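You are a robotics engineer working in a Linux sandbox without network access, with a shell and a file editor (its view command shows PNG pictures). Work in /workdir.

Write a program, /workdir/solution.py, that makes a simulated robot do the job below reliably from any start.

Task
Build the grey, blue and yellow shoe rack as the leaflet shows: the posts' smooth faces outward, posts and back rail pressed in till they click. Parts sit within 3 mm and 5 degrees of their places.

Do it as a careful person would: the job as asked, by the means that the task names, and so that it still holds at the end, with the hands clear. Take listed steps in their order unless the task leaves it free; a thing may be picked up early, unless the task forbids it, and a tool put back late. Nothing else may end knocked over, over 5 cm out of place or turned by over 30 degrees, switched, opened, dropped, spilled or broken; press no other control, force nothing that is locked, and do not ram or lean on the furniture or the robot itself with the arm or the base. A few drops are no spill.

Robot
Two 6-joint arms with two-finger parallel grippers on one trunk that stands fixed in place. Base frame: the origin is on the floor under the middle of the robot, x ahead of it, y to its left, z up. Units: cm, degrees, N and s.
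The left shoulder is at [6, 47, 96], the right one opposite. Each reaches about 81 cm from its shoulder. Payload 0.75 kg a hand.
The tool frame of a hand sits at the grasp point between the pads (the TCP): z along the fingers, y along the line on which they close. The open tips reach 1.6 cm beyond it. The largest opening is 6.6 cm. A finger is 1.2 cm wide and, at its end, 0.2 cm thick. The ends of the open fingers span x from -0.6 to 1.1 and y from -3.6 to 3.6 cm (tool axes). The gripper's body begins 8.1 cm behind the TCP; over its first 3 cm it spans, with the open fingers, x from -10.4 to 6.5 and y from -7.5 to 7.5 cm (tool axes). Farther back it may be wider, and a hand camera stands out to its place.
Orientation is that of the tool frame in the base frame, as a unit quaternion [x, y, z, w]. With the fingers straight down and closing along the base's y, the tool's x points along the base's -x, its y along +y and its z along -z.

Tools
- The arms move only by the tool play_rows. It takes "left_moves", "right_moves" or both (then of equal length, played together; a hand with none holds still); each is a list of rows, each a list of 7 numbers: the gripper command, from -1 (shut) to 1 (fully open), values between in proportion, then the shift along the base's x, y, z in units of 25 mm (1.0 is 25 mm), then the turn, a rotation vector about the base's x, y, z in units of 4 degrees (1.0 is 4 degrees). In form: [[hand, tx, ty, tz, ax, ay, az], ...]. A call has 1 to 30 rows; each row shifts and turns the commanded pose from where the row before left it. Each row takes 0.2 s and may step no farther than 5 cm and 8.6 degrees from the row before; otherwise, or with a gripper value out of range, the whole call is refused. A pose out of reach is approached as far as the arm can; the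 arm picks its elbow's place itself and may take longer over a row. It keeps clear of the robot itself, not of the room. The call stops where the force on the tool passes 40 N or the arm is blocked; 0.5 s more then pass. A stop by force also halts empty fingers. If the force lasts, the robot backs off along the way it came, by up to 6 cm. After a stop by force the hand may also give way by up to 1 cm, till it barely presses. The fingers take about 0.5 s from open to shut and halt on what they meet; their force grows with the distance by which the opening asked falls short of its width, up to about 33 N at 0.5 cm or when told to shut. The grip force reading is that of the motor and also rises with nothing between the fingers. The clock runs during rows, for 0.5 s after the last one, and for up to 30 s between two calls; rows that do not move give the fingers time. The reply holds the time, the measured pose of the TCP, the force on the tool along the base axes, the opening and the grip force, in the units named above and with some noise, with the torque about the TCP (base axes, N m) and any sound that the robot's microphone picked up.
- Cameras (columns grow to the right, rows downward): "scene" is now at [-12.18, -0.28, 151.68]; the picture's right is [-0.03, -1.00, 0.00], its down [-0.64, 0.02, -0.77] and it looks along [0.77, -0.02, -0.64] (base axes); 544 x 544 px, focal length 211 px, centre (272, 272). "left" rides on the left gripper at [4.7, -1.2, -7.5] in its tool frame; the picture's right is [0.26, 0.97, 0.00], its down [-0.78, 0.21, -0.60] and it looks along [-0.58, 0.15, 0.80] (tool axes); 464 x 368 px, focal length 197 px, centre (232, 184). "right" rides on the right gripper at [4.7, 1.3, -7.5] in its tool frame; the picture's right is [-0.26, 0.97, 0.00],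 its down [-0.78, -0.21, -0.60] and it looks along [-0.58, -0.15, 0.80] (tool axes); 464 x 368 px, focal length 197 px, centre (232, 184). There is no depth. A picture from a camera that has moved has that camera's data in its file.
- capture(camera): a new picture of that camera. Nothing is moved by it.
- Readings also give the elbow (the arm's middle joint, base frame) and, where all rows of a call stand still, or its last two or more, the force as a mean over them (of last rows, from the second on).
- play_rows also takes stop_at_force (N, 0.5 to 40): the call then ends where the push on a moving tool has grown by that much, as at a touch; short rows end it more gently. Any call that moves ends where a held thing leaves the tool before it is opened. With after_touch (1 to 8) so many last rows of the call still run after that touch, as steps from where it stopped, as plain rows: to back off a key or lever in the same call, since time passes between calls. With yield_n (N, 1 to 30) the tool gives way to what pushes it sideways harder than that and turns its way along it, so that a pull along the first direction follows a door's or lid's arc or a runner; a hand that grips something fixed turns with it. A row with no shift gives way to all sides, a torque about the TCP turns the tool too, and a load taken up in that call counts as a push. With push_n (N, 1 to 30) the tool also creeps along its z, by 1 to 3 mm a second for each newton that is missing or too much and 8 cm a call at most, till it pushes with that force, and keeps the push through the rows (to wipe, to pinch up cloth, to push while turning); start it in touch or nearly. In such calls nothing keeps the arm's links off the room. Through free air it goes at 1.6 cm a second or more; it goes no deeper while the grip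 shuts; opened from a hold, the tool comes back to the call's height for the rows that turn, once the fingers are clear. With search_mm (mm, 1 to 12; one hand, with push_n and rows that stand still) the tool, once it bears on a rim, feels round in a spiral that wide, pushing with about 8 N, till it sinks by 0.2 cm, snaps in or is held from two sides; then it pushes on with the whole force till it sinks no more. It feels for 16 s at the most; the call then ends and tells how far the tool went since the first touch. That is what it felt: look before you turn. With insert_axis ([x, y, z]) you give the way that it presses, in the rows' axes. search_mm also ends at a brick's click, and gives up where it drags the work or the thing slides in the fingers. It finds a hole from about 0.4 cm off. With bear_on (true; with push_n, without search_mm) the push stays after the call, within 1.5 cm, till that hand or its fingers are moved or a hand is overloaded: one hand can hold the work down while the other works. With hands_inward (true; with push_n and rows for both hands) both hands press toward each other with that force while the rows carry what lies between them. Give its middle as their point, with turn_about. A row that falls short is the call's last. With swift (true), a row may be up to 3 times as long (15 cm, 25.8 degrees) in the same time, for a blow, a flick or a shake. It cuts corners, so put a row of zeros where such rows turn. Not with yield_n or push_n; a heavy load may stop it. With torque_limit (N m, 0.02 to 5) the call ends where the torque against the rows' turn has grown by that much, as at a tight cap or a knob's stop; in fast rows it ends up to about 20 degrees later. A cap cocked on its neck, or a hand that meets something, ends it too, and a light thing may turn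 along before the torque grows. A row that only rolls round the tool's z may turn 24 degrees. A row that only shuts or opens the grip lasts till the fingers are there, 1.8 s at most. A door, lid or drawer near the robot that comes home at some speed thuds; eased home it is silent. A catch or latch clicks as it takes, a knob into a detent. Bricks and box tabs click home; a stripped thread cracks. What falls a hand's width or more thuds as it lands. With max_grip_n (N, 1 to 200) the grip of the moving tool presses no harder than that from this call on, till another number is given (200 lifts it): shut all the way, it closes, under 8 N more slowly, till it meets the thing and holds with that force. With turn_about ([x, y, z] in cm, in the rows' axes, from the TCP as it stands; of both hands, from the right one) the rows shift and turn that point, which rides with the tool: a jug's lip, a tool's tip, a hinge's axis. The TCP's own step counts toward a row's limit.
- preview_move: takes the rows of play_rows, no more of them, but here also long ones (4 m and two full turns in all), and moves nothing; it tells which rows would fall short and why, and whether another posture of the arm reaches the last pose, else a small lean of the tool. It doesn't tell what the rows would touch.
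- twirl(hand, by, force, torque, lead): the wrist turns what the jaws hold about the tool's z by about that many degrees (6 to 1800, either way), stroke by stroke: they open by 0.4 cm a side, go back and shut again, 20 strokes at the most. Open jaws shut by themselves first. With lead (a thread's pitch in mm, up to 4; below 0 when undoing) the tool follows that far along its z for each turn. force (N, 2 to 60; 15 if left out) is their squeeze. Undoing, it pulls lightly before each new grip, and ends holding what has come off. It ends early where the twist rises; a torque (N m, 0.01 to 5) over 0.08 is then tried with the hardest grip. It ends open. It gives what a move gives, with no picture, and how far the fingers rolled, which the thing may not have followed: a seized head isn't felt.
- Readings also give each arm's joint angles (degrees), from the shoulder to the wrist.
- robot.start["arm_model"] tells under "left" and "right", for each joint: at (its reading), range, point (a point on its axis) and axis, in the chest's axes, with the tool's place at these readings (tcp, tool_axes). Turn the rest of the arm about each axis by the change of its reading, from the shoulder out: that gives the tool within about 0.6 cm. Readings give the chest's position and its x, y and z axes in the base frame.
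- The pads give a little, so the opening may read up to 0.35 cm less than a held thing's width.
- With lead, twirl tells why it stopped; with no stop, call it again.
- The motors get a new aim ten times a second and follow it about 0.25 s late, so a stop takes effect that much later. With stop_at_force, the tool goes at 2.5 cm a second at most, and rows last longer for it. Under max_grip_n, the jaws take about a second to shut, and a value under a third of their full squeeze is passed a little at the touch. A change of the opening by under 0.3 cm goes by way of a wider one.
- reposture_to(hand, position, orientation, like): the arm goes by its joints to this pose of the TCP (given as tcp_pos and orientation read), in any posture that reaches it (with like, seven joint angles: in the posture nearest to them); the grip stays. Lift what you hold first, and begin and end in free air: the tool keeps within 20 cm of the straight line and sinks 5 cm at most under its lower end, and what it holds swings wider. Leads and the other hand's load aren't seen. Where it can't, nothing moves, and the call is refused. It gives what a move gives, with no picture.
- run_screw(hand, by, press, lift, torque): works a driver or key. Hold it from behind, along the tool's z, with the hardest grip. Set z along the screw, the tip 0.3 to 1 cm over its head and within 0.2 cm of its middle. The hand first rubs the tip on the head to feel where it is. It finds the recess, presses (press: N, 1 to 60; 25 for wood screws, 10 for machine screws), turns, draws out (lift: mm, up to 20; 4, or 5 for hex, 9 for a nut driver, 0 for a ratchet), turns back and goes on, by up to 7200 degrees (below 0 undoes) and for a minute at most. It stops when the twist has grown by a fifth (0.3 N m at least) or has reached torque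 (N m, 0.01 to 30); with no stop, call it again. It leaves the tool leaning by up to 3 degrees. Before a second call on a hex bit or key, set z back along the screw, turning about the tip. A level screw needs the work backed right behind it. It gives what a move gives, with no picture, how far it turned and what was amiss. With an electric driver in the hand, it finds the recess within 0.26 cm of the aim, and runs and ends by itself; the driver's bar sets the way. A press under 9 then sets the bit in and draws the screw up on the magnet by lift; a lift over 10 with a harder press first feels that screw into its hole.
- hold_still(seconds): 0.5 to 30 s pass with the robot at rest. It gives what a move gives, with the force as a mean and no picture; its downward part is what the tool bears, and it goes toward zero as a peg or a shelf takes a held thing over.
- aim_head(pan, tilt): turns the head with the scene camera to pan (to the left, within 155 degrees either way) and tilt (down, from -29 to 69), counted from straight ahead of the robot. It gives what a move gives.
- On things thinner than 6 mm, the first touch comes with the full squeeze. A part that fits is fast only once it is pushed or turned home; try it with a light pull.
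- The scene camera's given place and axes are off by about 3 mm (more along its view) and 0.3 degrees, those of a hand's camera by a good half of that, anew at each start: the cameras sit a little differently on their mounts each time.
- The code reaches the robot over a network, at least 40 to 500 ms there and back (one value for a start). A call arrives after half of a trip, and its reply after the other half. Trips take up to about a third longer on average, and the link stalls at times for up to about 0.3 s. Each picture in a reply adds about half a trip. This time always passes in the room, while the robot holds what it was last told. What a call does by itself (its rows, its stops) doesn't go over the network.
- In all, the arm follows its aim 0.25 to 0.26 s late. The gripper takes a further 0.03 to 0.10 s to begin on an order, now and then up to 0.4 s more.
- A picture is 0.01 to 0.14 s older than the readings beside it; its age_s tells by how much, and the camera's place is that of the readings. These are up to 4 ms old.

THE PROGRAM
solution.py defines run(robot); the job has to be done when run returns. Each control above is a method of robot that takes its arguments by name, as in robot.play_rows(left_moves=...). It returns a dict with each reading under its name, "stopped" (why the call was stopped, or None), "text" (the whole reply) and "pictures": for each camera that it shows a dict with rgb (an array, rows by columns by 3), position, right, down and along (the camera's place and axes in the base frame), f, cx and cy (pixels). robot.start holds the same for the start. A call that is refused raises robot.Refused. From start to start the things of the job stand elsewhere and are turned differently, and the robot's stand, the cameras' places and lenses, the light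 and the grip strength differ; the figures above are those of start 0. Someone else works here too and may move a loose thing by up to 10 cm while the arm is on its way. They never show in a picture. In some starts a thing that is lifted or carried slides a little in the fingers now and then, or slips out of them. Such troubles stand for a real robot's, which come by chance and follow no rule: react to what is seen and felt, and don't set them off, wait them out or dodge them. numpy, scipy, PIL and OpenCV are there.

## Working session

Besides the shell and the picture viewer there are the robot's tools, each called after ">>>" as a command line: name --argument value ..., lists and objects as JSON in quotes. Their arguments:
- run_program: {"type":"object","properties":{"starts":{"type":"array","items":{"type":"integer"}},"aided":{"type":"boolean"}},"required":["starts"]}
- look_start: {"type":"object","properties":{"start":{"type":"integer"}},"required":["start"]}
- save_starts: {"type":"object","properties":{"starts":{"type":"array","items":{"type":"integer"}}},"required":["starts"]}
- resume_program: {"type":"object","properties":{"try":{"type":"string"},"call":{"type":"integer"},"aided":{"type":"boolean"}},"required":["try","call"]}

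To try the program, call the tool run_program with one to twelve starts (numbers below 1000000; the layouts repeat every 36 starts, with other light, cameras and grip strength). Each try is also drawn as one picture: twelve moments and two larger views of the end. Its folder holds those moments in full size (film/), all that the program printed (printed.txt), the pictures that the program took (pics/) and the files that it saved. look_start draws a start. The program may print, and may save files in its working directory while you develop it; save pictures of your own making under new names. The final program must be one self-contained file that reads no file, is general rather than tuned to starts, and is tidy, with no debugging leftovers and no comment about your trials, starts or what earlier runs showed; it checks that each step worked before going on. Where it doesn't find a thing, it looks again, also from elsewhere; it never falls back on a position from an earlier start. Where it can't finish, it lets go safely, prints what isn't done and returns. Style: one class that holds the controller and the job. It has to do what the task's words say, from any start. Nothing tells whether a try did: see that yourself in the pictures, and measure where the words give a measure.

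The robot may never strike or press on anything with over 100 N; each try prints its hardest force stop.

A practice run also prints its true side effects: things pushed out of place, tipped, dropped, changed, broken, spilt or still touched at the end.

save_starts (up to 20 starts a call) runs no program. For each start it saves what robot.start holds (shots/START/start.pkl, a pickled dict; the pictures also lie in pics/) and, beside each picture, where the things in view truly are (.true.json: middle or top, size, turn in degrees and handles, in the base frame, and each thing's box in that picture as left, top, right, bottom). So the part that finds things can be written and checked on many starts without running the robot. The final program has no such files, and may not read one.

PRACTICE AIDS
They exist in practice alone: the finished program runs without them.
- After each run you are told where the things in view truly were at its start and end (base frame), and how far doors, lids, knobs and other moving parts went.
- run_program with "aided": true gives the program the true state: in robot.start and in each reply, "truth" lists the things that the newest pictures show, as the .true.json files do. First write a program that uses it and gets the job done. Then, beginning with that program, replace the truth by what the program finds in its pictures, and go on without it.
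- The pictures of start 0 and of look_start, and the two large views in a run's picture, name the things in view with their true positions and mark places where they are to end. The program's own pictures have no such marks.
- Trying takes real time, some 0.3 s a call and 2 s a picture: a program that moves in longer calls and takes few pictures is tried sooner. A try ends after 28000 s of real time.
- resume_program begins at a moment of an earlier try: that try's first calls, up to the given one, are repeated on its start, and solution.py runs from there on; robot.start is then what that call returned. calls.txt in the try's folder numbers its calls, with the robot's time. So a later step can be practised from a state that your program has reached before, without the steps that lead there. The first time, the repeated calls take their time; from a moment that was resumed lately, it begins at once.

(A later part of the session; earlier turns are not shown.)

```bash
cd /workdir; wc -l src/*.py dev/tail.py; cat dev/mk.sh; cat src/a_geom.py
```

```text
   203 src/a_geom.py
   340 src/b_see.py
   132 src/c_arm.py
   255 src/d_kit.py
   286 src/e_core.py
   143 src/f_plan.py
    80 src/g_hands.py
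    84 src/h_fit.py
   121 src/i_survey.py
   128 src/j_find.py
   117 dev/tail.py
  1889 total
#!/bin/bash
# mk.sh experiment-file : build a development solution.py
cd /workdir; cat src/*.py dev/tail.py "$@" > solution.py; python3 -c "import ast;ast.parse(open('solution.py').read())"
from functools import cache, lru_cache
from types import SimpleNamespace

import cv2
import numpy as np
from scipy.linalg import block_diag
from scipy.ndimage import gaussian_filter
from scipy.sparse.csgraph import dijkstra
from scipy.spatial.transform import Rotation

EX, EY, EZ = np.eye(3)


class Trouble(Exception):
    """A step did not work out."""


class Rec(SimpleNamespace):
    """A plain record, told from others by identity."""
    __eq__, __ne__, __hash__ = object.__eq__, object.__ne__, object.__hash__


# ---------------------------------------------------------------- poses

def rot(vector):
    """Rotation matrix of a rotation vector in degrees."""
    return cv2.Rodrigues(np.radians(np.asarray(vector, float)))[0]


def rotvec(matrix):
    return Rotation.from_matrix(matrix[:3, :3]).as_rotvec(degrees=True)


def frame(position=(0, 0, 0), rotation=None):
    """Pose matrices (any leading shape) of positions and rotations."""
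    position, rotation = np.asarray(position, float), np.eye(3) if rotation is None else rotation
    T = np.zeros(np.broadcast_shapes(position.shape[:-1], rotation.shape[:-2]) + (4, 4))
    T[..., :3, :3], T[..., :3, 3], T[..., 3, 3] = rotation, position, 1
    return T


def upright(x, y, z, yaw=0.0):
    return frame((x, y, z), rot((0, 0, yaw)))


def inv(T):
    back = np.swapaxes(T[..., :3, :3], -1, -2)
    return frame(-(back @ T[..., :3, 3:])[..., 0], back)


def apply(T, points):
    """Points moved by a pose; a stack of poses gives a stack of point sets."""
    shift = T[:3, 3] if T.ndim == 2 else T[..., None, :3, 3]
    return np.asarray(points, float) @ np.swapaxes(T[..., :3, :3], -1, -2) + shift


def moved(T, shift=(0, 0, 0), turn=(0, 0, 0), about=None):
    """T shifted and turned along the base axes; the turn is about its origin or the given point."""
    pivot = T[:3, 3] if about is None else np.asarray(about, float)
    R = rot(turn)
    return frame(pivot + R @ (T[:3, 3] - pivot) + shift, R @ T[:3, :3])


def gap(A, B):
    """Shift (cm) and turn (degrees) that take pose A to pose B, in the base axes."""
    return B[:3, 3] - A[:3, 3], rotvec(B[:3, :3] @ A[:3, :3].T)


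def norm(v):
    return np.linalg.norm(v, axis=-1)


def unit(v):
    v = np.asarray(v, float)
    return v / np.maximum(norm(v), 1e-12)[..., None]


def yaw_of(T):
    return np.degrees(np.arctan2(T[1, 0] - T[0, 1], T[0, 0] + T[1, 1]))


def tilt_of(T):
    return np.degrees(np.arccos(np.clip(T[2, 2], -1, 1)))


def wrap(angle):
    return (angle + 180) % 360 - 180


# ---------------------------------------------------------------- meshes

def loft(rings):
    """Closed surface through a stack of rings; ring points i and -1-i face each other."""
    rings = np.asarray(rings, float)
    n, m = rings.shape[:2]
    faces = []
    for k in range(n - 1):
        for i in range(m):
            a, b = k * m + i, k * m + (i + 1) % m
            faces += [(a, b, b + m), (a, b + m, a + m)]
    top = (n - 1) * m
    for i in range(m // 2 - 1):
        a, b, c, d = i, i + 1, m - 2 - i, m - 1 - i
        faces += [(a, c, b), (a, d, c), (top + a, top + b, top + c), (top + a, top + c, top + d)]
    V, F = rings.reshape(-1, 3), np.array(faces)
    if np.einsum('ij,ij', V[F[:, 0]], np.cross(V[F[:, 1]], V[F[:, 2]])) < 0:
        F = F[:, ::-1]
    return V, F


def prism(outline, z0, z1):
    return loft([[(x, y, z) for x, y in outline] for z in (z0, z1)])


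def block(x0, x1, y0, y1, z0, z1):
    return prism([(x0, y0), (x1, y0), (x1, y1), (x0, y1)], z0, z1)


def mesh(pieces, marks=()):
    """Triangles with their edges; marks are outlines of dark openings, counter-clockwise from outside."""
    starts = np.cumsum([0] + [len(v) for v, _ in pieces])
    V = np.vstack([v for v, _ in pieces])
    F = np.vstack([f + s for (_, f), s in zip(pieces, starts)])
    N = unit(np.cross(V[F[:, 1]] - V[F[:, 0]], V[F[:, 2]] - V[F[:, 0]]))
    owner = {(a, b): k for k, f in enumerate(F.tolist()) for a, b in zip(f, f[1:] + f[:1])}
    E = np.array([(a, b, k, owner[b, a]) for (a, b), k in owner.items() if a < b])
    left, right = N[E[:, 2]], N[E[:, 3]]
    bend = np.sum(left * right, 1)
    convex = np.sum(np.cross(left, right) * (V[E[:, 1]] - V[E[:, 0]]), 1) > 0
    keep = convex & (bend < 0.99999)
    ends, left, right, sharp = V[E[keep, :2]], left[keep], right[keep], bend[keep] < 0.6
    index = E[keep, :2]
    is_mark = np.zeros(len(ends), bool)
    for outline in marks:
        P = np.asarray(outline, float)
        up = np.tile(unit(np.cross(P[1] - P[0], P[2] - P[1])), (len(P), 1))
        ids = len(V) + np.arange(len(P))
        V = np.vstack([V, P])
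        index = np.vstack([index, np.column_stack([ids, np.roll(ids, -1)])])
        left, right = np.vstack([left, up]), np.vstack([right, up])
        sharp, is_mark = np.append(sharp, [True] * len(P)), np.append(is_mark, [True] * len(P))
    return Rec(V=V, F=F, N=N, index=index, left=left, right=right, sharp=sharp, mark=is_mark,
               middle=(V.min(0) + V.max(0)) / 2)


# ---------------------------------------------------------------- solids: sets of boxes, for clearance and shadows

def boxes(bounds, T=np.eye(4)):
    """Boxes from rows (x0, x1, y0, y1, z0, z1) given in the frame T."""
    bounds = np.array(bounds, float).reshape(-1, 3, 2)
    return Rec(T=T @ frame(bounds.mean(2)), half=np.abs(np.diff(bounds)[..., 0]) / 2)


def joined(solids):
    return Rec(T=np.concatenate([s.T for s in solids]), half=np.concatenate([s.half for s in solids]))


def carried(T, solid, grow=0.0):
    return Rec(T=T @ solid.T, half=solid.half + grow)


def beads(solid, least=0.3):
    """Spheres (x, y, z, radius) that fill a solid."""
    found = []
    for T, half in zip(solid.T, solid.half):
        radius = max(half.min(), least)
        span = np.maximum(half - 0.9 * radius, 0)
        axes = [np.linspace(-s, s, int(np.ceil(s / radius - 0.3)) + 1) if s > 0.3 * radius else [0] for s in span]
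        points = apply(T, np.stack(np.meshgrid(*axes), -1).reshape(-1, 3))
        found.append(np.column_stack([points, np.full(len(points), radius)]))
    return np.vstack(found)


def clearance(points, radii, solid, limit=4.0):
    """Least distance (up to the limit) between each set of spheres, points[k], and a solid."""
    flat = points.reshape(-1, 3).astype(np.float32)
    radii = np.broadcast_to(radii, points.shape[:-1]).reshape(-1).astype(np.float32)
    reach = np.einsum('kij,kj->ki', np.abs(solid.T[:, :3, :3]), solid.half) + limit + radii.max()
    low, high = solid.T[:, :3, 3] - reach, solid.T[:, :3, 3] + reach
    least, (x, y, z) = np.full(len(flat), limit, np.float32), np.ascontiguousarray(flat.T)
    for k in np.flatnonzero(np.all((low < (x.max(), y.max(), z.max())) & (high > (x.min(), y.min(), z.min())), 1)):
        (x0, y0, z0), (x1, y1, z1) = low[k].tolist(), high[k].tolist()
        near = np.flatnonzero((z < z1) & (y > y0) & (y < y1) & (x > x0) & (x < x1) & (z > z0))
        out = np.abs(solid.T[k, :3, :3].T @ (flat[near] - solid.T[k, :3, 3]).T) - solid.half[k, :, None]
        distance = np.sqrt(np.sum(np.maximum(out, 0) ** 2, 0)) + np.minimum(out.max(0), 0)
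        least[near] = np.minimum(least[near], distance - radii[near])
    return least.reshape(points.shape[:-1]).min(-1)


def shadowed(eye, points, solid, allowance=0.4):
    """Which points a solid hides from the eye; what lies just within its surface doesn't count."""
    rays = points - eye
    length = norm(rays)
    offset = solid.T[:, :3, 3] - eye
    along = offset @ (rays / length[:, None]).T
    k, i = np.nonzero(np.sum(offset ** 2, 1)[:, None] - along ** 2 < np.sum(solid.half ** 2, 1)[:, None])
    start = -np.einsum('ki,kij->kj', offset, solid.T[:, :3, :3])[k]
    step = np.einsum('ki,kij->kj', rays[i], solid.T[k, :3, :3]) + 1e-9
    a, b = (-solid.half[k] - start) / step, (solid.half[k] - start) / step
    enter, leave = np.minimum(a, b).max(1), np.maximum(a, b).min(1)
    hidden = np.zeros(len(points), bool)
    hidden[i[(enter < leave) & (leave > 0) & (enter < 1 - allowance / length[i])]] = True
    return hidden
```

```bash
cd /workdir; cat src/c_arm.py src/d_kit.py
```

```text
# ---------------------------------------------------------------- the arms

SIDES = {'left': -1, 'right': 1}
UPPER, FORE, HAND = np.array([5.95, 0, 30.0]), 30.0, 19.98
# The wrist is kept bent to one side, so that every tool pose has one posture.
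LOW = np.array([-80, -75, 42, -172, 12, -172.0])
HIGH = np.array([115, 68, 168, 172, 122, 172.0])


def other(hand):
    return 'left' if hand == 'right' else 'right'


def shoulder(hand):
    return np.array([6.0, -47.0 * SIDES[hand], 96.0])


def spin(axis, angle):
    """Rotation matrices about a coordinate axis for an array of angles in degrees."""
    angle = np.radians(angle)
    R = np.zeros(np.shape(angle) + (3, 3))
    i, j = (axis + 1) % 3, (axis + 2) % 3
    R[..., axis, axis] = 1
    R[..., i, i] = R[..., j, j] = np.cos(angle)
    R[..., j, i] = np.sin(angle)
    R[..., i, j] = -R[..., j, i]
    return R


def links(hand, q):
    """Joint axes, joint places, elbow, wrist and tool pose for joint angles (any leading shape)."""
    q, s = np.asarray(q, float), SIDES[hand]
    waist = spin(2, s * q[..., 0])
    upper = waist @ spin(1, q[..., 1])
    fore = upper @ spin(1, q[..., 2])
    rolled = fore @ spin(2, s * q[..., 3])
    tool = rolled @ spin(1, q[..., 4]) @ spin(2, s * q[..., 5])
    elbow = shoulder(hand) + upper @ UPPER
    wrist = elbow + FORE * fore[..., 2]
    base = np.broadcast_to(shoulder(hand), elbow.shape)
    axes = np.stack([s * waist[..., 2], waist[..., 1], waist[..., 1], s * fore[..., 2], rolled[..., 1], s * tool[..., 2]], -2)
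    places = np.stack([base, base, elbow, wrist, wrist, wrist], -2)
    return Rec(axes=axes, places=places, elbow=elbow, wrist=wrist, T=frame(wrist + HAND * tool[..., 2], tool))


def joints_for(hand, T):
    """Joint angles for tool poses (any leading shape); see slack for whether they can be taken."""
    s, R = SIDES[hand], T[..., :3, :3]
    w = T[..., :3, 3] - HAND * R[..., 2] - shoulder(hand)
    upper, offset = norm(UPPER), np.arctan2(UPPER[0], UPPER[2])
    bend = np.arccos(np.clip((norm(w) ** 2 - upper ** 2 - FORE ** 2) / (2 * upper * FORE), -1, 1))
    waist = np.degrees(np.arctan2(w[..., 1], w[..., 0]))
    lift = np.arctan2(norm(w[..., :2]), w[..., 2]) - np.arctan2(FORE * np.sin(bend), upper + FORE * np.cos(bend))
    M = np.swapaxes(spin(2, waist) @ spin(1, np.degrees(lift + bend)), -1, -2) @ R
    rest = np.degrees([lift - offset, bend + offset, s * np.arctan2(M[..., 1, 2], M[..., 0, 2]),
                       np.arccos(np.clip(M[..., 2, 2], -1, 1)), s * np.arctan2(M[..., 2, 1], -M[..., 2, 0])])
    return np.stack([s * waist, *rest], -1)


def slack(q):
    """Degrees left to the nearest limit; below zero the posture is out of reach."""
    return np.minimum(q - LOW, HIGH - q).min(-1)


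def hand_solid(hand, width):
    """Fingers, gripper body and cameras in the tool frame."""
    finger = np.array([(-0.6, 1.05, 0, 0.5, 0.4, 1.6), (-1.15, 1.45, 0, 1.0, -1.0, 0.4), (-1.7, 2.0, 0, 1.6, -2.8, -1.0),
                       (-2.5, 2.6, 0.2, 2.4, -8.1, -2.8)]) + (0, 0, width / 2, width / 2, 0, 0)
    y = 1.3 * SIDES[hand]
    return boxes([*finger, *finger * (1, 1, -1, -1, 1, 1), (-2.3, 2.3, -7.5, 7.5, -11.3, -8.1), (-11.5, -2.3, -2.4, 2.4, -14, -8.6),
                  (2.3, 6.7, y - 1.6, y + 1.6, -10.2, -7.1), (-3, 3, -3, 3, -22.5, -11.3)])


def limb_solid(hand, q):
    """Forearm and upper arm in the base frame."""
    arm = links(hand, q)
    fore = np.column_stack([np.cross(arm.axes[1], unit(arm.wrist - arm.elbow)), arm.axes[1], unit(arm.wrist - arm.elbow)])
    upper = np.column_stack([np.cross(arm.axes[1], unit(arm.elbow - shoulder(hand))), arm.axes[1], unit(arm.elbow - shoulder(hand))])
    return joined([boxes((-3, 3, -3.5, 3.5, -3, 32), frame(arm.elbow, fore)), boxes((-5, 4, -5, 5, 0, 33), frame(shoulder(hand), upper))])


def room_for(hand, q, spheres, solid, limit=4.0):
    """Clearance from a solid of the arm at the postures q; spheres are those that ride with the tool."""
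    arm = links(hand, q)
    along = np.linspace(0, 1, 9)[:, None]
    points = np.concatenate([apply(arm.T, spheres[:, :3]), arm.elbow[:, None] + along * (arm.wrist - arm.elbow)[:, None]], 1)
    return clearance(points, np.r_[spheres[:, 3], np.full(9, 3.8)], solid, limit)


def strides(a, b, length):
    """Postures from a to b, so spaced that nothing on the arm goes much farther than length between two."""
    count = int(np.ceil(norm((b - a) * (0.9, 0.9, 0.7, 0.35, 0.45, 0.25)) / length))
    return np.linspace(a, b, max(count, 1) + 1)


def route(start, goal, room, rng, margin=2.5):
    """Postures that lead from start to goal with clearance, or None; room(q) gives the clearance of postures."""
    ends = np.array([start, goal])
    tight = np.minimum(room(ends), margin) - 0.35
    weights = np.array([0.9, 0.9, 0.7, 0.3, 0.4, 0.2])

    def free(q, margin):
        away = norm((q[:, None] - ends) * weights)
        return room(q) >= np.minimum(margin, (tight + 0.12 * np.maximum(away - 2, 0)).min(1))

    if free(strides(start, goal, 1.5), margin).all():
        return ends
    for count, margin in ((80, margin), (250, margin), (500, 0.6 * margin)):
        mix = np.clip(rng.uniform(-0.3, 1.3, (count, 1)), 0, 1)
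        spread = rng.uniform(0.1, 1, (count, 1)) * min(count / 120, 1.8)
        nodes = start + mix * (goal - start) + spread * (rng.normal(size=(count, 6)) * (14, 14, 14, 35, 25, 35) - (0, 14, 5, 0, 0, 0))
        nodes = np.clip(nodes, LOW + 2, HIGH - 2)
        nodes = np.vstack([ends, nodes[free(nodes, margin)]])
        cost, known = norm((nodes[:, None] - nodes) * weights) + 4, set()
        cost[0, 1] = 0
        for _ in range(count):
            lengths, before = dijkstra(cost, indices=0, return_predecessors=True)
            if not np.isfinite(lengths[1]):
                break
            path = [1]
            while path[0]:
                path.insert(0, before[path[0]])
            for a, b in zip(path, path[1:]):
                if (a, b) not in known and not free(strides(nodes[a], nodes[b], 1.5), margin).all():
                    cost[a, b] = cost[b, a] = 0
                    break
                known.add((a, b))
            else:
                return nodes[path]
    return None


# ---------------------------------------------------------------- the kit
# A post has its origin at the foot, on the middle of its smooth face, x outward and z up. A shelf has its origin on
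# the middle of its top, y toward the back. The rail has its origin at the foot of its back, the board on its top.

TABLE = 74.0
WIDE, DEEP, ROUND, THICK = 12.52, 13.02, 2.70, 1.7
POST, PEG, WALL, RAIL = 13.13, 1.46, 0.76, 4.45
LEVELS = POST * np.array([0, 0.012, 0.035, 0.07, 0.11, 0.16, 0.25, 0.45, 0.62, 0.74, 0.82, 0.88, 0.93, 0.965, 0.988, 1])
STANDING = np.array([[1, 0, 0], [0, 0, 1], [0, -1, 0.0]])


def bend(along, depth, radius):
    """Plan of the points that lie so far along, and so deep under, a flat or rounded face."""
    along, depth = np.broadcast_arrays(np.asarray(along, float), depth)
    if not radius:
        return np.stack([-depth, along], -1)
    angle = np.clip(along / radius, -np.pi / 4, np.pi / 4)
    extra, r = along - angle * radius, radius - depth
    return np.stack([r * np.cos(angle) - extra * np.sin(angle) - radius, r * np.sin(angle) + extra * np.cos(angle)], -1)


def face_at(along, radius):
    """Frame on such a face, x outward."""
    return upright(*bend(along, 0.0, radius), 0, np.clip(np.degrees(along / radius), -45, 45) if radius else 0)


def level(T, plan, z=0.0):
    return apply(T, np.column_stack([plan, np.full(len(plan), z)]))


def oblong(T, half, near, far):
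    return level(T, [(-near, -half), (-near, half), (-far, half), (-far, -half)])


def corner_site(side, back=DEEP):
    cut = ROUND * (1 - np.sqrt(0.5))
    return upright(side * (WIDE - cut), back - cut, 0, 90 - 45 * side)


def side_site(side):
    return upright(side * WIDE, -5.51, 0, 90 - 90 * side)


def post_shape(radius, widths, peg, tabs):
    rings = []
    for z, width in zip(LEVELS, widths):
        arc = np.linspace(-1, 1, 7) * min(radius * np.pi / 4, width - 0.05) if radius else []
        along = np.r_[-width, arc, width]
        rings.append(level(np.eye(4), np.vstack([bend(along, 0.0, radius), bend(along, WALL, radius)[::-1]]), z))
    pegs = [prism(oblong(face_at(s, radius), 0.555, 0.28, 0.65)[:, :2], -PEG, 0) for s in (-peg, peg)]
    return mesh([loft(rings), *pegs, *[prism(oblong(face_at(s, radius), 0.56, 0.25, 0.63)[:, :2], POST, 14.44) for s in tabs]])


def shelf_shape():
    def ring(inset, z):
        corner = level(corner_site(1), bend(np.linspace(-1, 1, 7) * ROUND * np.pi / 4, inset, ROUND), z)
        return np.vstack([corner, (corner * (-1, 1, 1))[::-1], corner * (-1, -1, 1), (corner * (1, -1, 1))[::-1]])
    holes = [oblong(site, 0.63, 0.24, 0.75) for side in (1, -1) for s in (1, -1)
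             for site in (corner_site(side) @ face_at(2.16 * s, ROUND), side_site(side) @ face_at(1.55 * s, 0))]
    return mesh([loft([ring(-0.08, -THICK), ring(-0.08, -0.3), ring(0.0, 0)])], holes)


def rail_shape():
    def ring(z):
        along = np.r_[-3.03, np.linspace(-1, 1, 7) * ROUND * np.pi / 4]
        outer, inner = (level(corner_site(1, 0), bend(along, depth, ROUND), z) for depth in (0.0, WALL))
        return np.vstack([outer, (outer * (-1, 1, 1))[::-1], inner * (-1, 1, 1), inner[::-1]])
    pegs = [prism(oblong(corner_site(side, 0) @ face_at(2.17 * s, ROUND), 0.555, 0.28, 0.65)[:, :2], -PEG, 0)
            for side in (1, -1) for s in (1, -1)]
    return mesh([loft([ring(0), ring(RAIL)]), *pegs])


def corner_solid(T, spans):
    """A rounded wall from rows (half its length, from z, to z)."""
    solids = [boxes((-WALL - 0.05, 0, -0.85, 0.85, spans[0][1], spans[-1][2]), T)]
    for s in (1, -1):
        solids += [boxes((-WALL, 0, -1.0 * s, (width - 1.8) * s, z0, z1), T @ face_at(1.8 * s, ROUND)) for width, z0, z1 in spans]
    return joined(solids)


def board_blocks():
    holders = [(x - 3.58, x + 3.58, y - 2.98, y + 2.98, 0, 1.67) for x in (-10.5, 0.5) for y in (21.9, 30.9, -21.07, -30.07)]
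    bars = [(-11, 3, *sorted((y + 0.96 * s, y + 2.13 * s)), 0, 4.96) for y in (40.5, -40.5) for s in (1, -1)]
    return [(-17, 17, -44, 44, -0.75, 0), *holders, *bars, (7.78, 8.53, -39.7, -13.8, 0, 0.46), (12.3, 13.06, -39.7, -13.8, 0, 2.48)]


# Where the board's holders take the parts.
HOLDERS = {
    **{f'{colour} corner post {k + 1}': upright(x + 0.35, -21.85 - 9 * k, 1.71, -45) for colour, x in (('grey', -10.5), ('blue', 0.5)) for k in (0, 1)},
    **{f'{colour} side post {k + 1}': upright(x, 21 + 9 * k, 1.71, -90) for colour, x in (('grey', -10.5), ('blue', 0.5)) for k in (0, 1)},
    'blue shelf': frame((-4, 41.35, 13.1), STANDING), 'yellow shelf': frame((-4, -39.65, 13.1), STANDING),
    'yellow rail': upright(12.0, -26.5, 1.47, -90)}

KINDS = {
    'side post': Rec(
        shape=post_shape(0, [3.29, 3.29, 2.64, 2.18, 1.91, 1.63, 1.55, 1.51, 1.56, 1.71, 1.99, 2.35, 2.78, 3.22, 3.78, 3.78],
                         1.54, (-3.09, 0, 3.09)),
        solid=boxes([(-WALL, 0, -w, w, z0, z1) for w, z0, z1 in ((2.1, -PEG, 11), (3.2, 0, 0.8), (2.7, 11, 12.3), (3.7, 12.3, 14.44))])),
    'corner post': Rec(
        shape=post_shape(ROUND, [3.05, 3.05, 2.64, 2.31, 2.14, 2.02, 1.97, 1.97, 1.99, 2.05, 2.14, 2.31, 2.62, 3.07, 3.7, 3.7], 2.175, (0,)),
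        solid=joined([corner_solid(np.eye(4), ((2.9, -PEG, 0.8), (2.05, 0.8, 11.7), (3.5, 11.7, POST))), boxes((-WALL, 0, -0.6, 0.6, POST, 14.44))])),
    'shelf': Rec(shape=shelf_shape(), solid=boxes([(-12.6, 12.6, -11.6, 11.6, -THICK, 0), (-11.1, 11.1, -13.1, 13.1, -THICK, 0)])),
    'rail': Rec(shape=rail_shape(), solid=joined([boxes((-10.2, 10.2, -WALL, 0, 0, RAIL)),
                                                  *[corner_solid(corner_site(side, 0), ((3.0, -PEG, RAIL),)) for side in (1, -1)]])),
    'board': Rec(shape=mesh([block(*bounds) for bounds in board_blocks()]), solid=boxes(board_blocks())),
}


def grip_set(rows):
    """Grips from rows (point, way of the fingers, closing line, width, cost to hold, cost to press in), each both ways up."""
    rows = [(frame(point, np.column_stack([np.cross(s * closing, way), s * closing, way])), *rest)
            for point, way, closing, *rest in rows for s in (1, -1)]
    return Rec(**dict(zip(('T', 'width', 'hold', 'press'), map(np.array, zip(*rows)))))


def leaning(pitch, toward):
    """The way straight down, swung by pitch degrees toward a level direction."""
    return np.sin(np.radians(pitch)) * toward - np.cos(np.radians(pitch)) * EZ


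def side_post_grips():
    rows = [((-0.4, 0, 11.8), -EZ, EX, 0.8, 0, 0)]
    for s in (1, -1):
        rows += [((-0.4, 0, 11.8), leaning(s * pitch, EY), EX, 0.8, pitch / 60, pitch / 40) for pitch in (15, 30, 45)]
        rows += [((-0.4, 1.6 * s, 12.2), leaning(-s * pitch, EY), EX, 0.8, 0.2 + pitch / 90, 0.3 + pitch / 60) for pitch in (20, 40, 55, 70, 90)]
        for z in (2.8, 5.2, 8.0):
            rows += [((-0.38, 0, z), leaning(s * pitch, EY), EX, 0.8, 0.2, 0.8) for pitch in (35, 50, 70, 90, 110, 130)]
        for z in (4.0, 6.8):
            rows += [((-0.38, 0, z), leaning(s * pitch, EX), EY, 3.2, 0.9, 1.6) for pitch in (45, 60, 75, 90, 110, 130)]
            for pitch in (65, 90, 115):
                way = leaning(s * pitch, EX)
                rows.append(((-0.38 + 0.45 * s, 0, z) - (1.6 + 0.6 * abs(way[2])) * way, way, EY, 3.2, 3.0, 5))
    return grip_set(rows)


def corner_post_grips():
    rows = [((-0.4, 0, 12.5), leaning(pitch, EY), EX, 0.8, abs(pitch) / 60, abs(pitch) / 40) for pitch in (-10, 0, 10)]
    for s in (1, -1):
        for z in (2.8, 5.2, 8.0):
            rows += [((-0.63, 0.3 * s, z), leaning(s * pitch, EY), EX, 1.3, 0.6, 1.2) for pitch in (60, 75, 90, 110, 130)]
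        # The wall near one edge, and the flat wings at the head.
        for along, z, pitches, width, hold in ((1.0, 3.0, (50, 70, 90, 110, 130), 1.0, 1.2), (1.0, 9.0, (50, 70, 90, 110, 130), 1.0, 1.2),
                                               (2.9, 12.5, (0, 25, 50, 70, 90, 115), 0.8, 1.4)):
            face = face_at(along * s, ROUND)
            for pitch in pitches:
                way = leaning(-s * pitch, face[:3, 1])
                rows.append((apply(face, (-0.45, 0, z)) - 0.7 * way, way, face[:3, 0], width, hold, hold + 1.6))
        for z in (3.2, 6.0, 8.8):
            rows += [((-0.8, 0, z), leaning(s * pitch, EX), EY, 3.6, 0.6, 1.3) for pitch in (45, 60, 75, 90, 110, 130)]
            for pitch in (50, 70, 90, 110, 130):
                way = leaning(s * pitch, EX)
                rows.append(((0.05 if s > 0 else -1.75, 0, z) - 1.6 * way - 0.6 * s * abs(way[2]) * EX, way, EY, 3.6, 1.0 + abs(pitch - 90) / 60, 2.5))
    return grip_set(rows)


def shelf_grips():
    rows = []
    for k in range(4):
        T = upright(0, 0, -THICK / 2, 90 * k)
        out, half = (WIDE, DEEP) if k % 2 == 0 else (DEEP, WIDE)
        for along in (-9.5, -5.0, -1.5, 1.5, 5.0, 9.5):
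            for swing in (-45, -22, 0, 22, 45):
                if along * swing >= 0 or abs(along) < 9:
                    rows.append((apply(T, (out - 1.6, along, 0)), T[:3, :3] @ rot((0, 0, swing)) @ -EX, EZ, THICK,
                                 abs(along) / 12 + abs(swing) / 90, abs(along) / 12 + abs(swing) / 90))
    return grip_set(rows)


def rail_grips():
    rows = []
    for x in (-7.5, -4, 0, 4, 7.5):
        for pitch in (-60, -45, -30, -15, 0, 15, 30, 45, 60, 150, 180, 210):
            rows.append(((x, -WALL / 2, 2.7 if pitch < 90 else 1.8), leaning(pitch, EX), EY, 0.8, abs(x) / 10 + min(abs(pitch), 60) / 120,
                         abs(x) / 3 + abs(pitch) / 60))
    rows += [((x, -WALL / 2, 4.3), leaning(pitch, EX), EY, 0.8, 1.5, 2 + abs(x) / 3) for x in (-5, 0, 5) for pitch in (-20, 0, 20)]
    for s in (1, -1):
        # The turned-in ends, and the wall from edge to edge.
        for pitch in (-60, -40, -20, 0, 20, 40, 60, 90, 120, 140, 160, 180):
            way = leaning(pitch, EY)
            rows.append(((s * (WIDE - WALL / 2), -2.75, RAIL / 2) - (0.5 + 0.6 * abs(way[2])) * way, way, EX, 0.8, 1.6, 9))
        for x in (-6.5, 0, 6.5):
            for pitch in (-35, 0, 35):
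                way = rot((0, 0, pitch)) @ (s * EY)
                rows.append(((x, 0.05 if s > 0 else -1.6, RAIL / 2) - (1.6 + 0.6 * abs(way[0])) * way, way, EZ, RAIL, 3.0 if s > 0 else 1.4, 9))
    return grip_set(rows)


KINDS['side post'].grips, KINDS['corner post'].grips = side_post_grips(), corner_post_grips()
KINDS['shelf'].grips, KINDS['rail'].grips = shelf_grips(), rail_grips()
OPENING, BACK = 2.2, 4.5


def backed(T, distance):
    return T @ frame((0, 0, -distance))


@cache
def hand_spheres(hand, width):
    return beads(hand_solid(hand, width))


def opening_for(width):
    return min(round(width + OPENING, 1), 6.6)


def room_beside(grips, T, width):
    """How far the open hand keeps, in each of the grips, from another hand that holds the part at T."""
    return clearance(grips.swept, grips.radii, carried(T, hand_solid('right', opening_for(width))), 2.0).min(1)


@cache
def grips_of(kind):
    """The grips of a kind in which the open hand keeps off the part, and which pairs leave room for both hands.
    A loose part may also be met at a slant round its long axis; it then rolls straight as the fingers shut."""
    grips, solid = KINDS[kind].grips, KINDS[kind].solid
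    spheres = np.array([hand_spheres('left', opening_for(width)) for width in grips.width])
    swept = lambda tools: np.stack([apply(backed(tools, back), spheres[..., :3]) for back in (0, 2, BACK)], 1)
    keep = clearance(swept(grips.T), spheres[:, None, :, 3], solid).min(1) > 0.15
    grips, spheres = select(grips, keep), spheres[keep]
    grips.swept, grips.radii, picks = swept(grips.T)[:, ::2], spheres[:, None, :, 3], []
    room = np.array([room_beside(grips, T, width) for T, width in zip(grips.T, grips.width)])
    grips.apart = np.minimum(room, room.T)
    axis = KINDS[kind].spine[:3, 2]
    for slant in (0,) if kind == 'shelf' else (0, -12, 12, -24, 24, -35, 35) + ((-46, 46, -55, 55) if kind == 'rail' else ()):
        tools = np.array([moved(T, turn=slant * axis, about=apply(T, 0.8 * EZ)) for T in grips.T])
        clear = clearance(swept(tools), spheres[:, None, :, 3], solid).min(1) > 0.12
        picks += [(k, tools[k], grips.width[k], (slant / 24) ** 2) for k in np.flatnonzero(clear & ((np.abs(grips.T[:, :3, 1] @ axis) < 0.5) | (slant == 0)))]
    grips.picks = Rec(**dict(zip(('grip', 'T', 'width', 'cost'), map(np.array, zip(*picks)))))
    return grips


def entry_of(kind, way, lean):
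    """How a part goes into its holes: it leans and is drawn along the way, with the tip of a peg lowest."""
    pegs = KINDS[kind].shape.V[KINDS[kind].shape.V[:, 2] < -1]
    lowest = pegs @ lean > (pegs @ lean).max() - 0.02
    return Rec(way=unit(way), turn=np.cross(EZ, lean), tip=pegs[lowest].mean(0))


def leant(entry, height):
    """Pose against its place of a part about to enter, with the tip at that height over the shelf."""
    return moved(np.eye(4), (PEG + height) * EZ - LEAD * entry.way, entry.turn, entry.tip)


LEAD = 0.4
KINDS['corner post'].entries = [entry_of('corner post', (-1, 0, 0), (-12, 0, 0))]
KINDS['side post'].entries = [entry_of('side post', (-1, s, 0), (-10, 9 * s, 0)) for s in (1, -1)]
KINDS['rail'].entries = [entry_of('rail', (s, -1, 0), (3 * s, -10, 0)) for s in (1, -1)]
for name in ('corner post', 'side post'):
    KINDS[name].telling = [(-0.5, y, z) for y in (-1.6, 1.6) for z in (0.3, 0.3, 2, 2, 5, 9)]
    KINDS[name].spine, KINDS[name].length = frame((-0.6, 0, 6.6)), 14.0
KINDS['rail'].spine, KINDS['rail'].length = frame((0, -0.6, 2.2), rot((0, 90, 0))), 23.0
KINDS['shelf'].spine = np.eye(4)
KINDS['rail'].telling = [(x, y, z) for x, y in ((-12, -3), (-9, 0), (9, 0), (12, -3)) for z in (0.3, 3)]
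```

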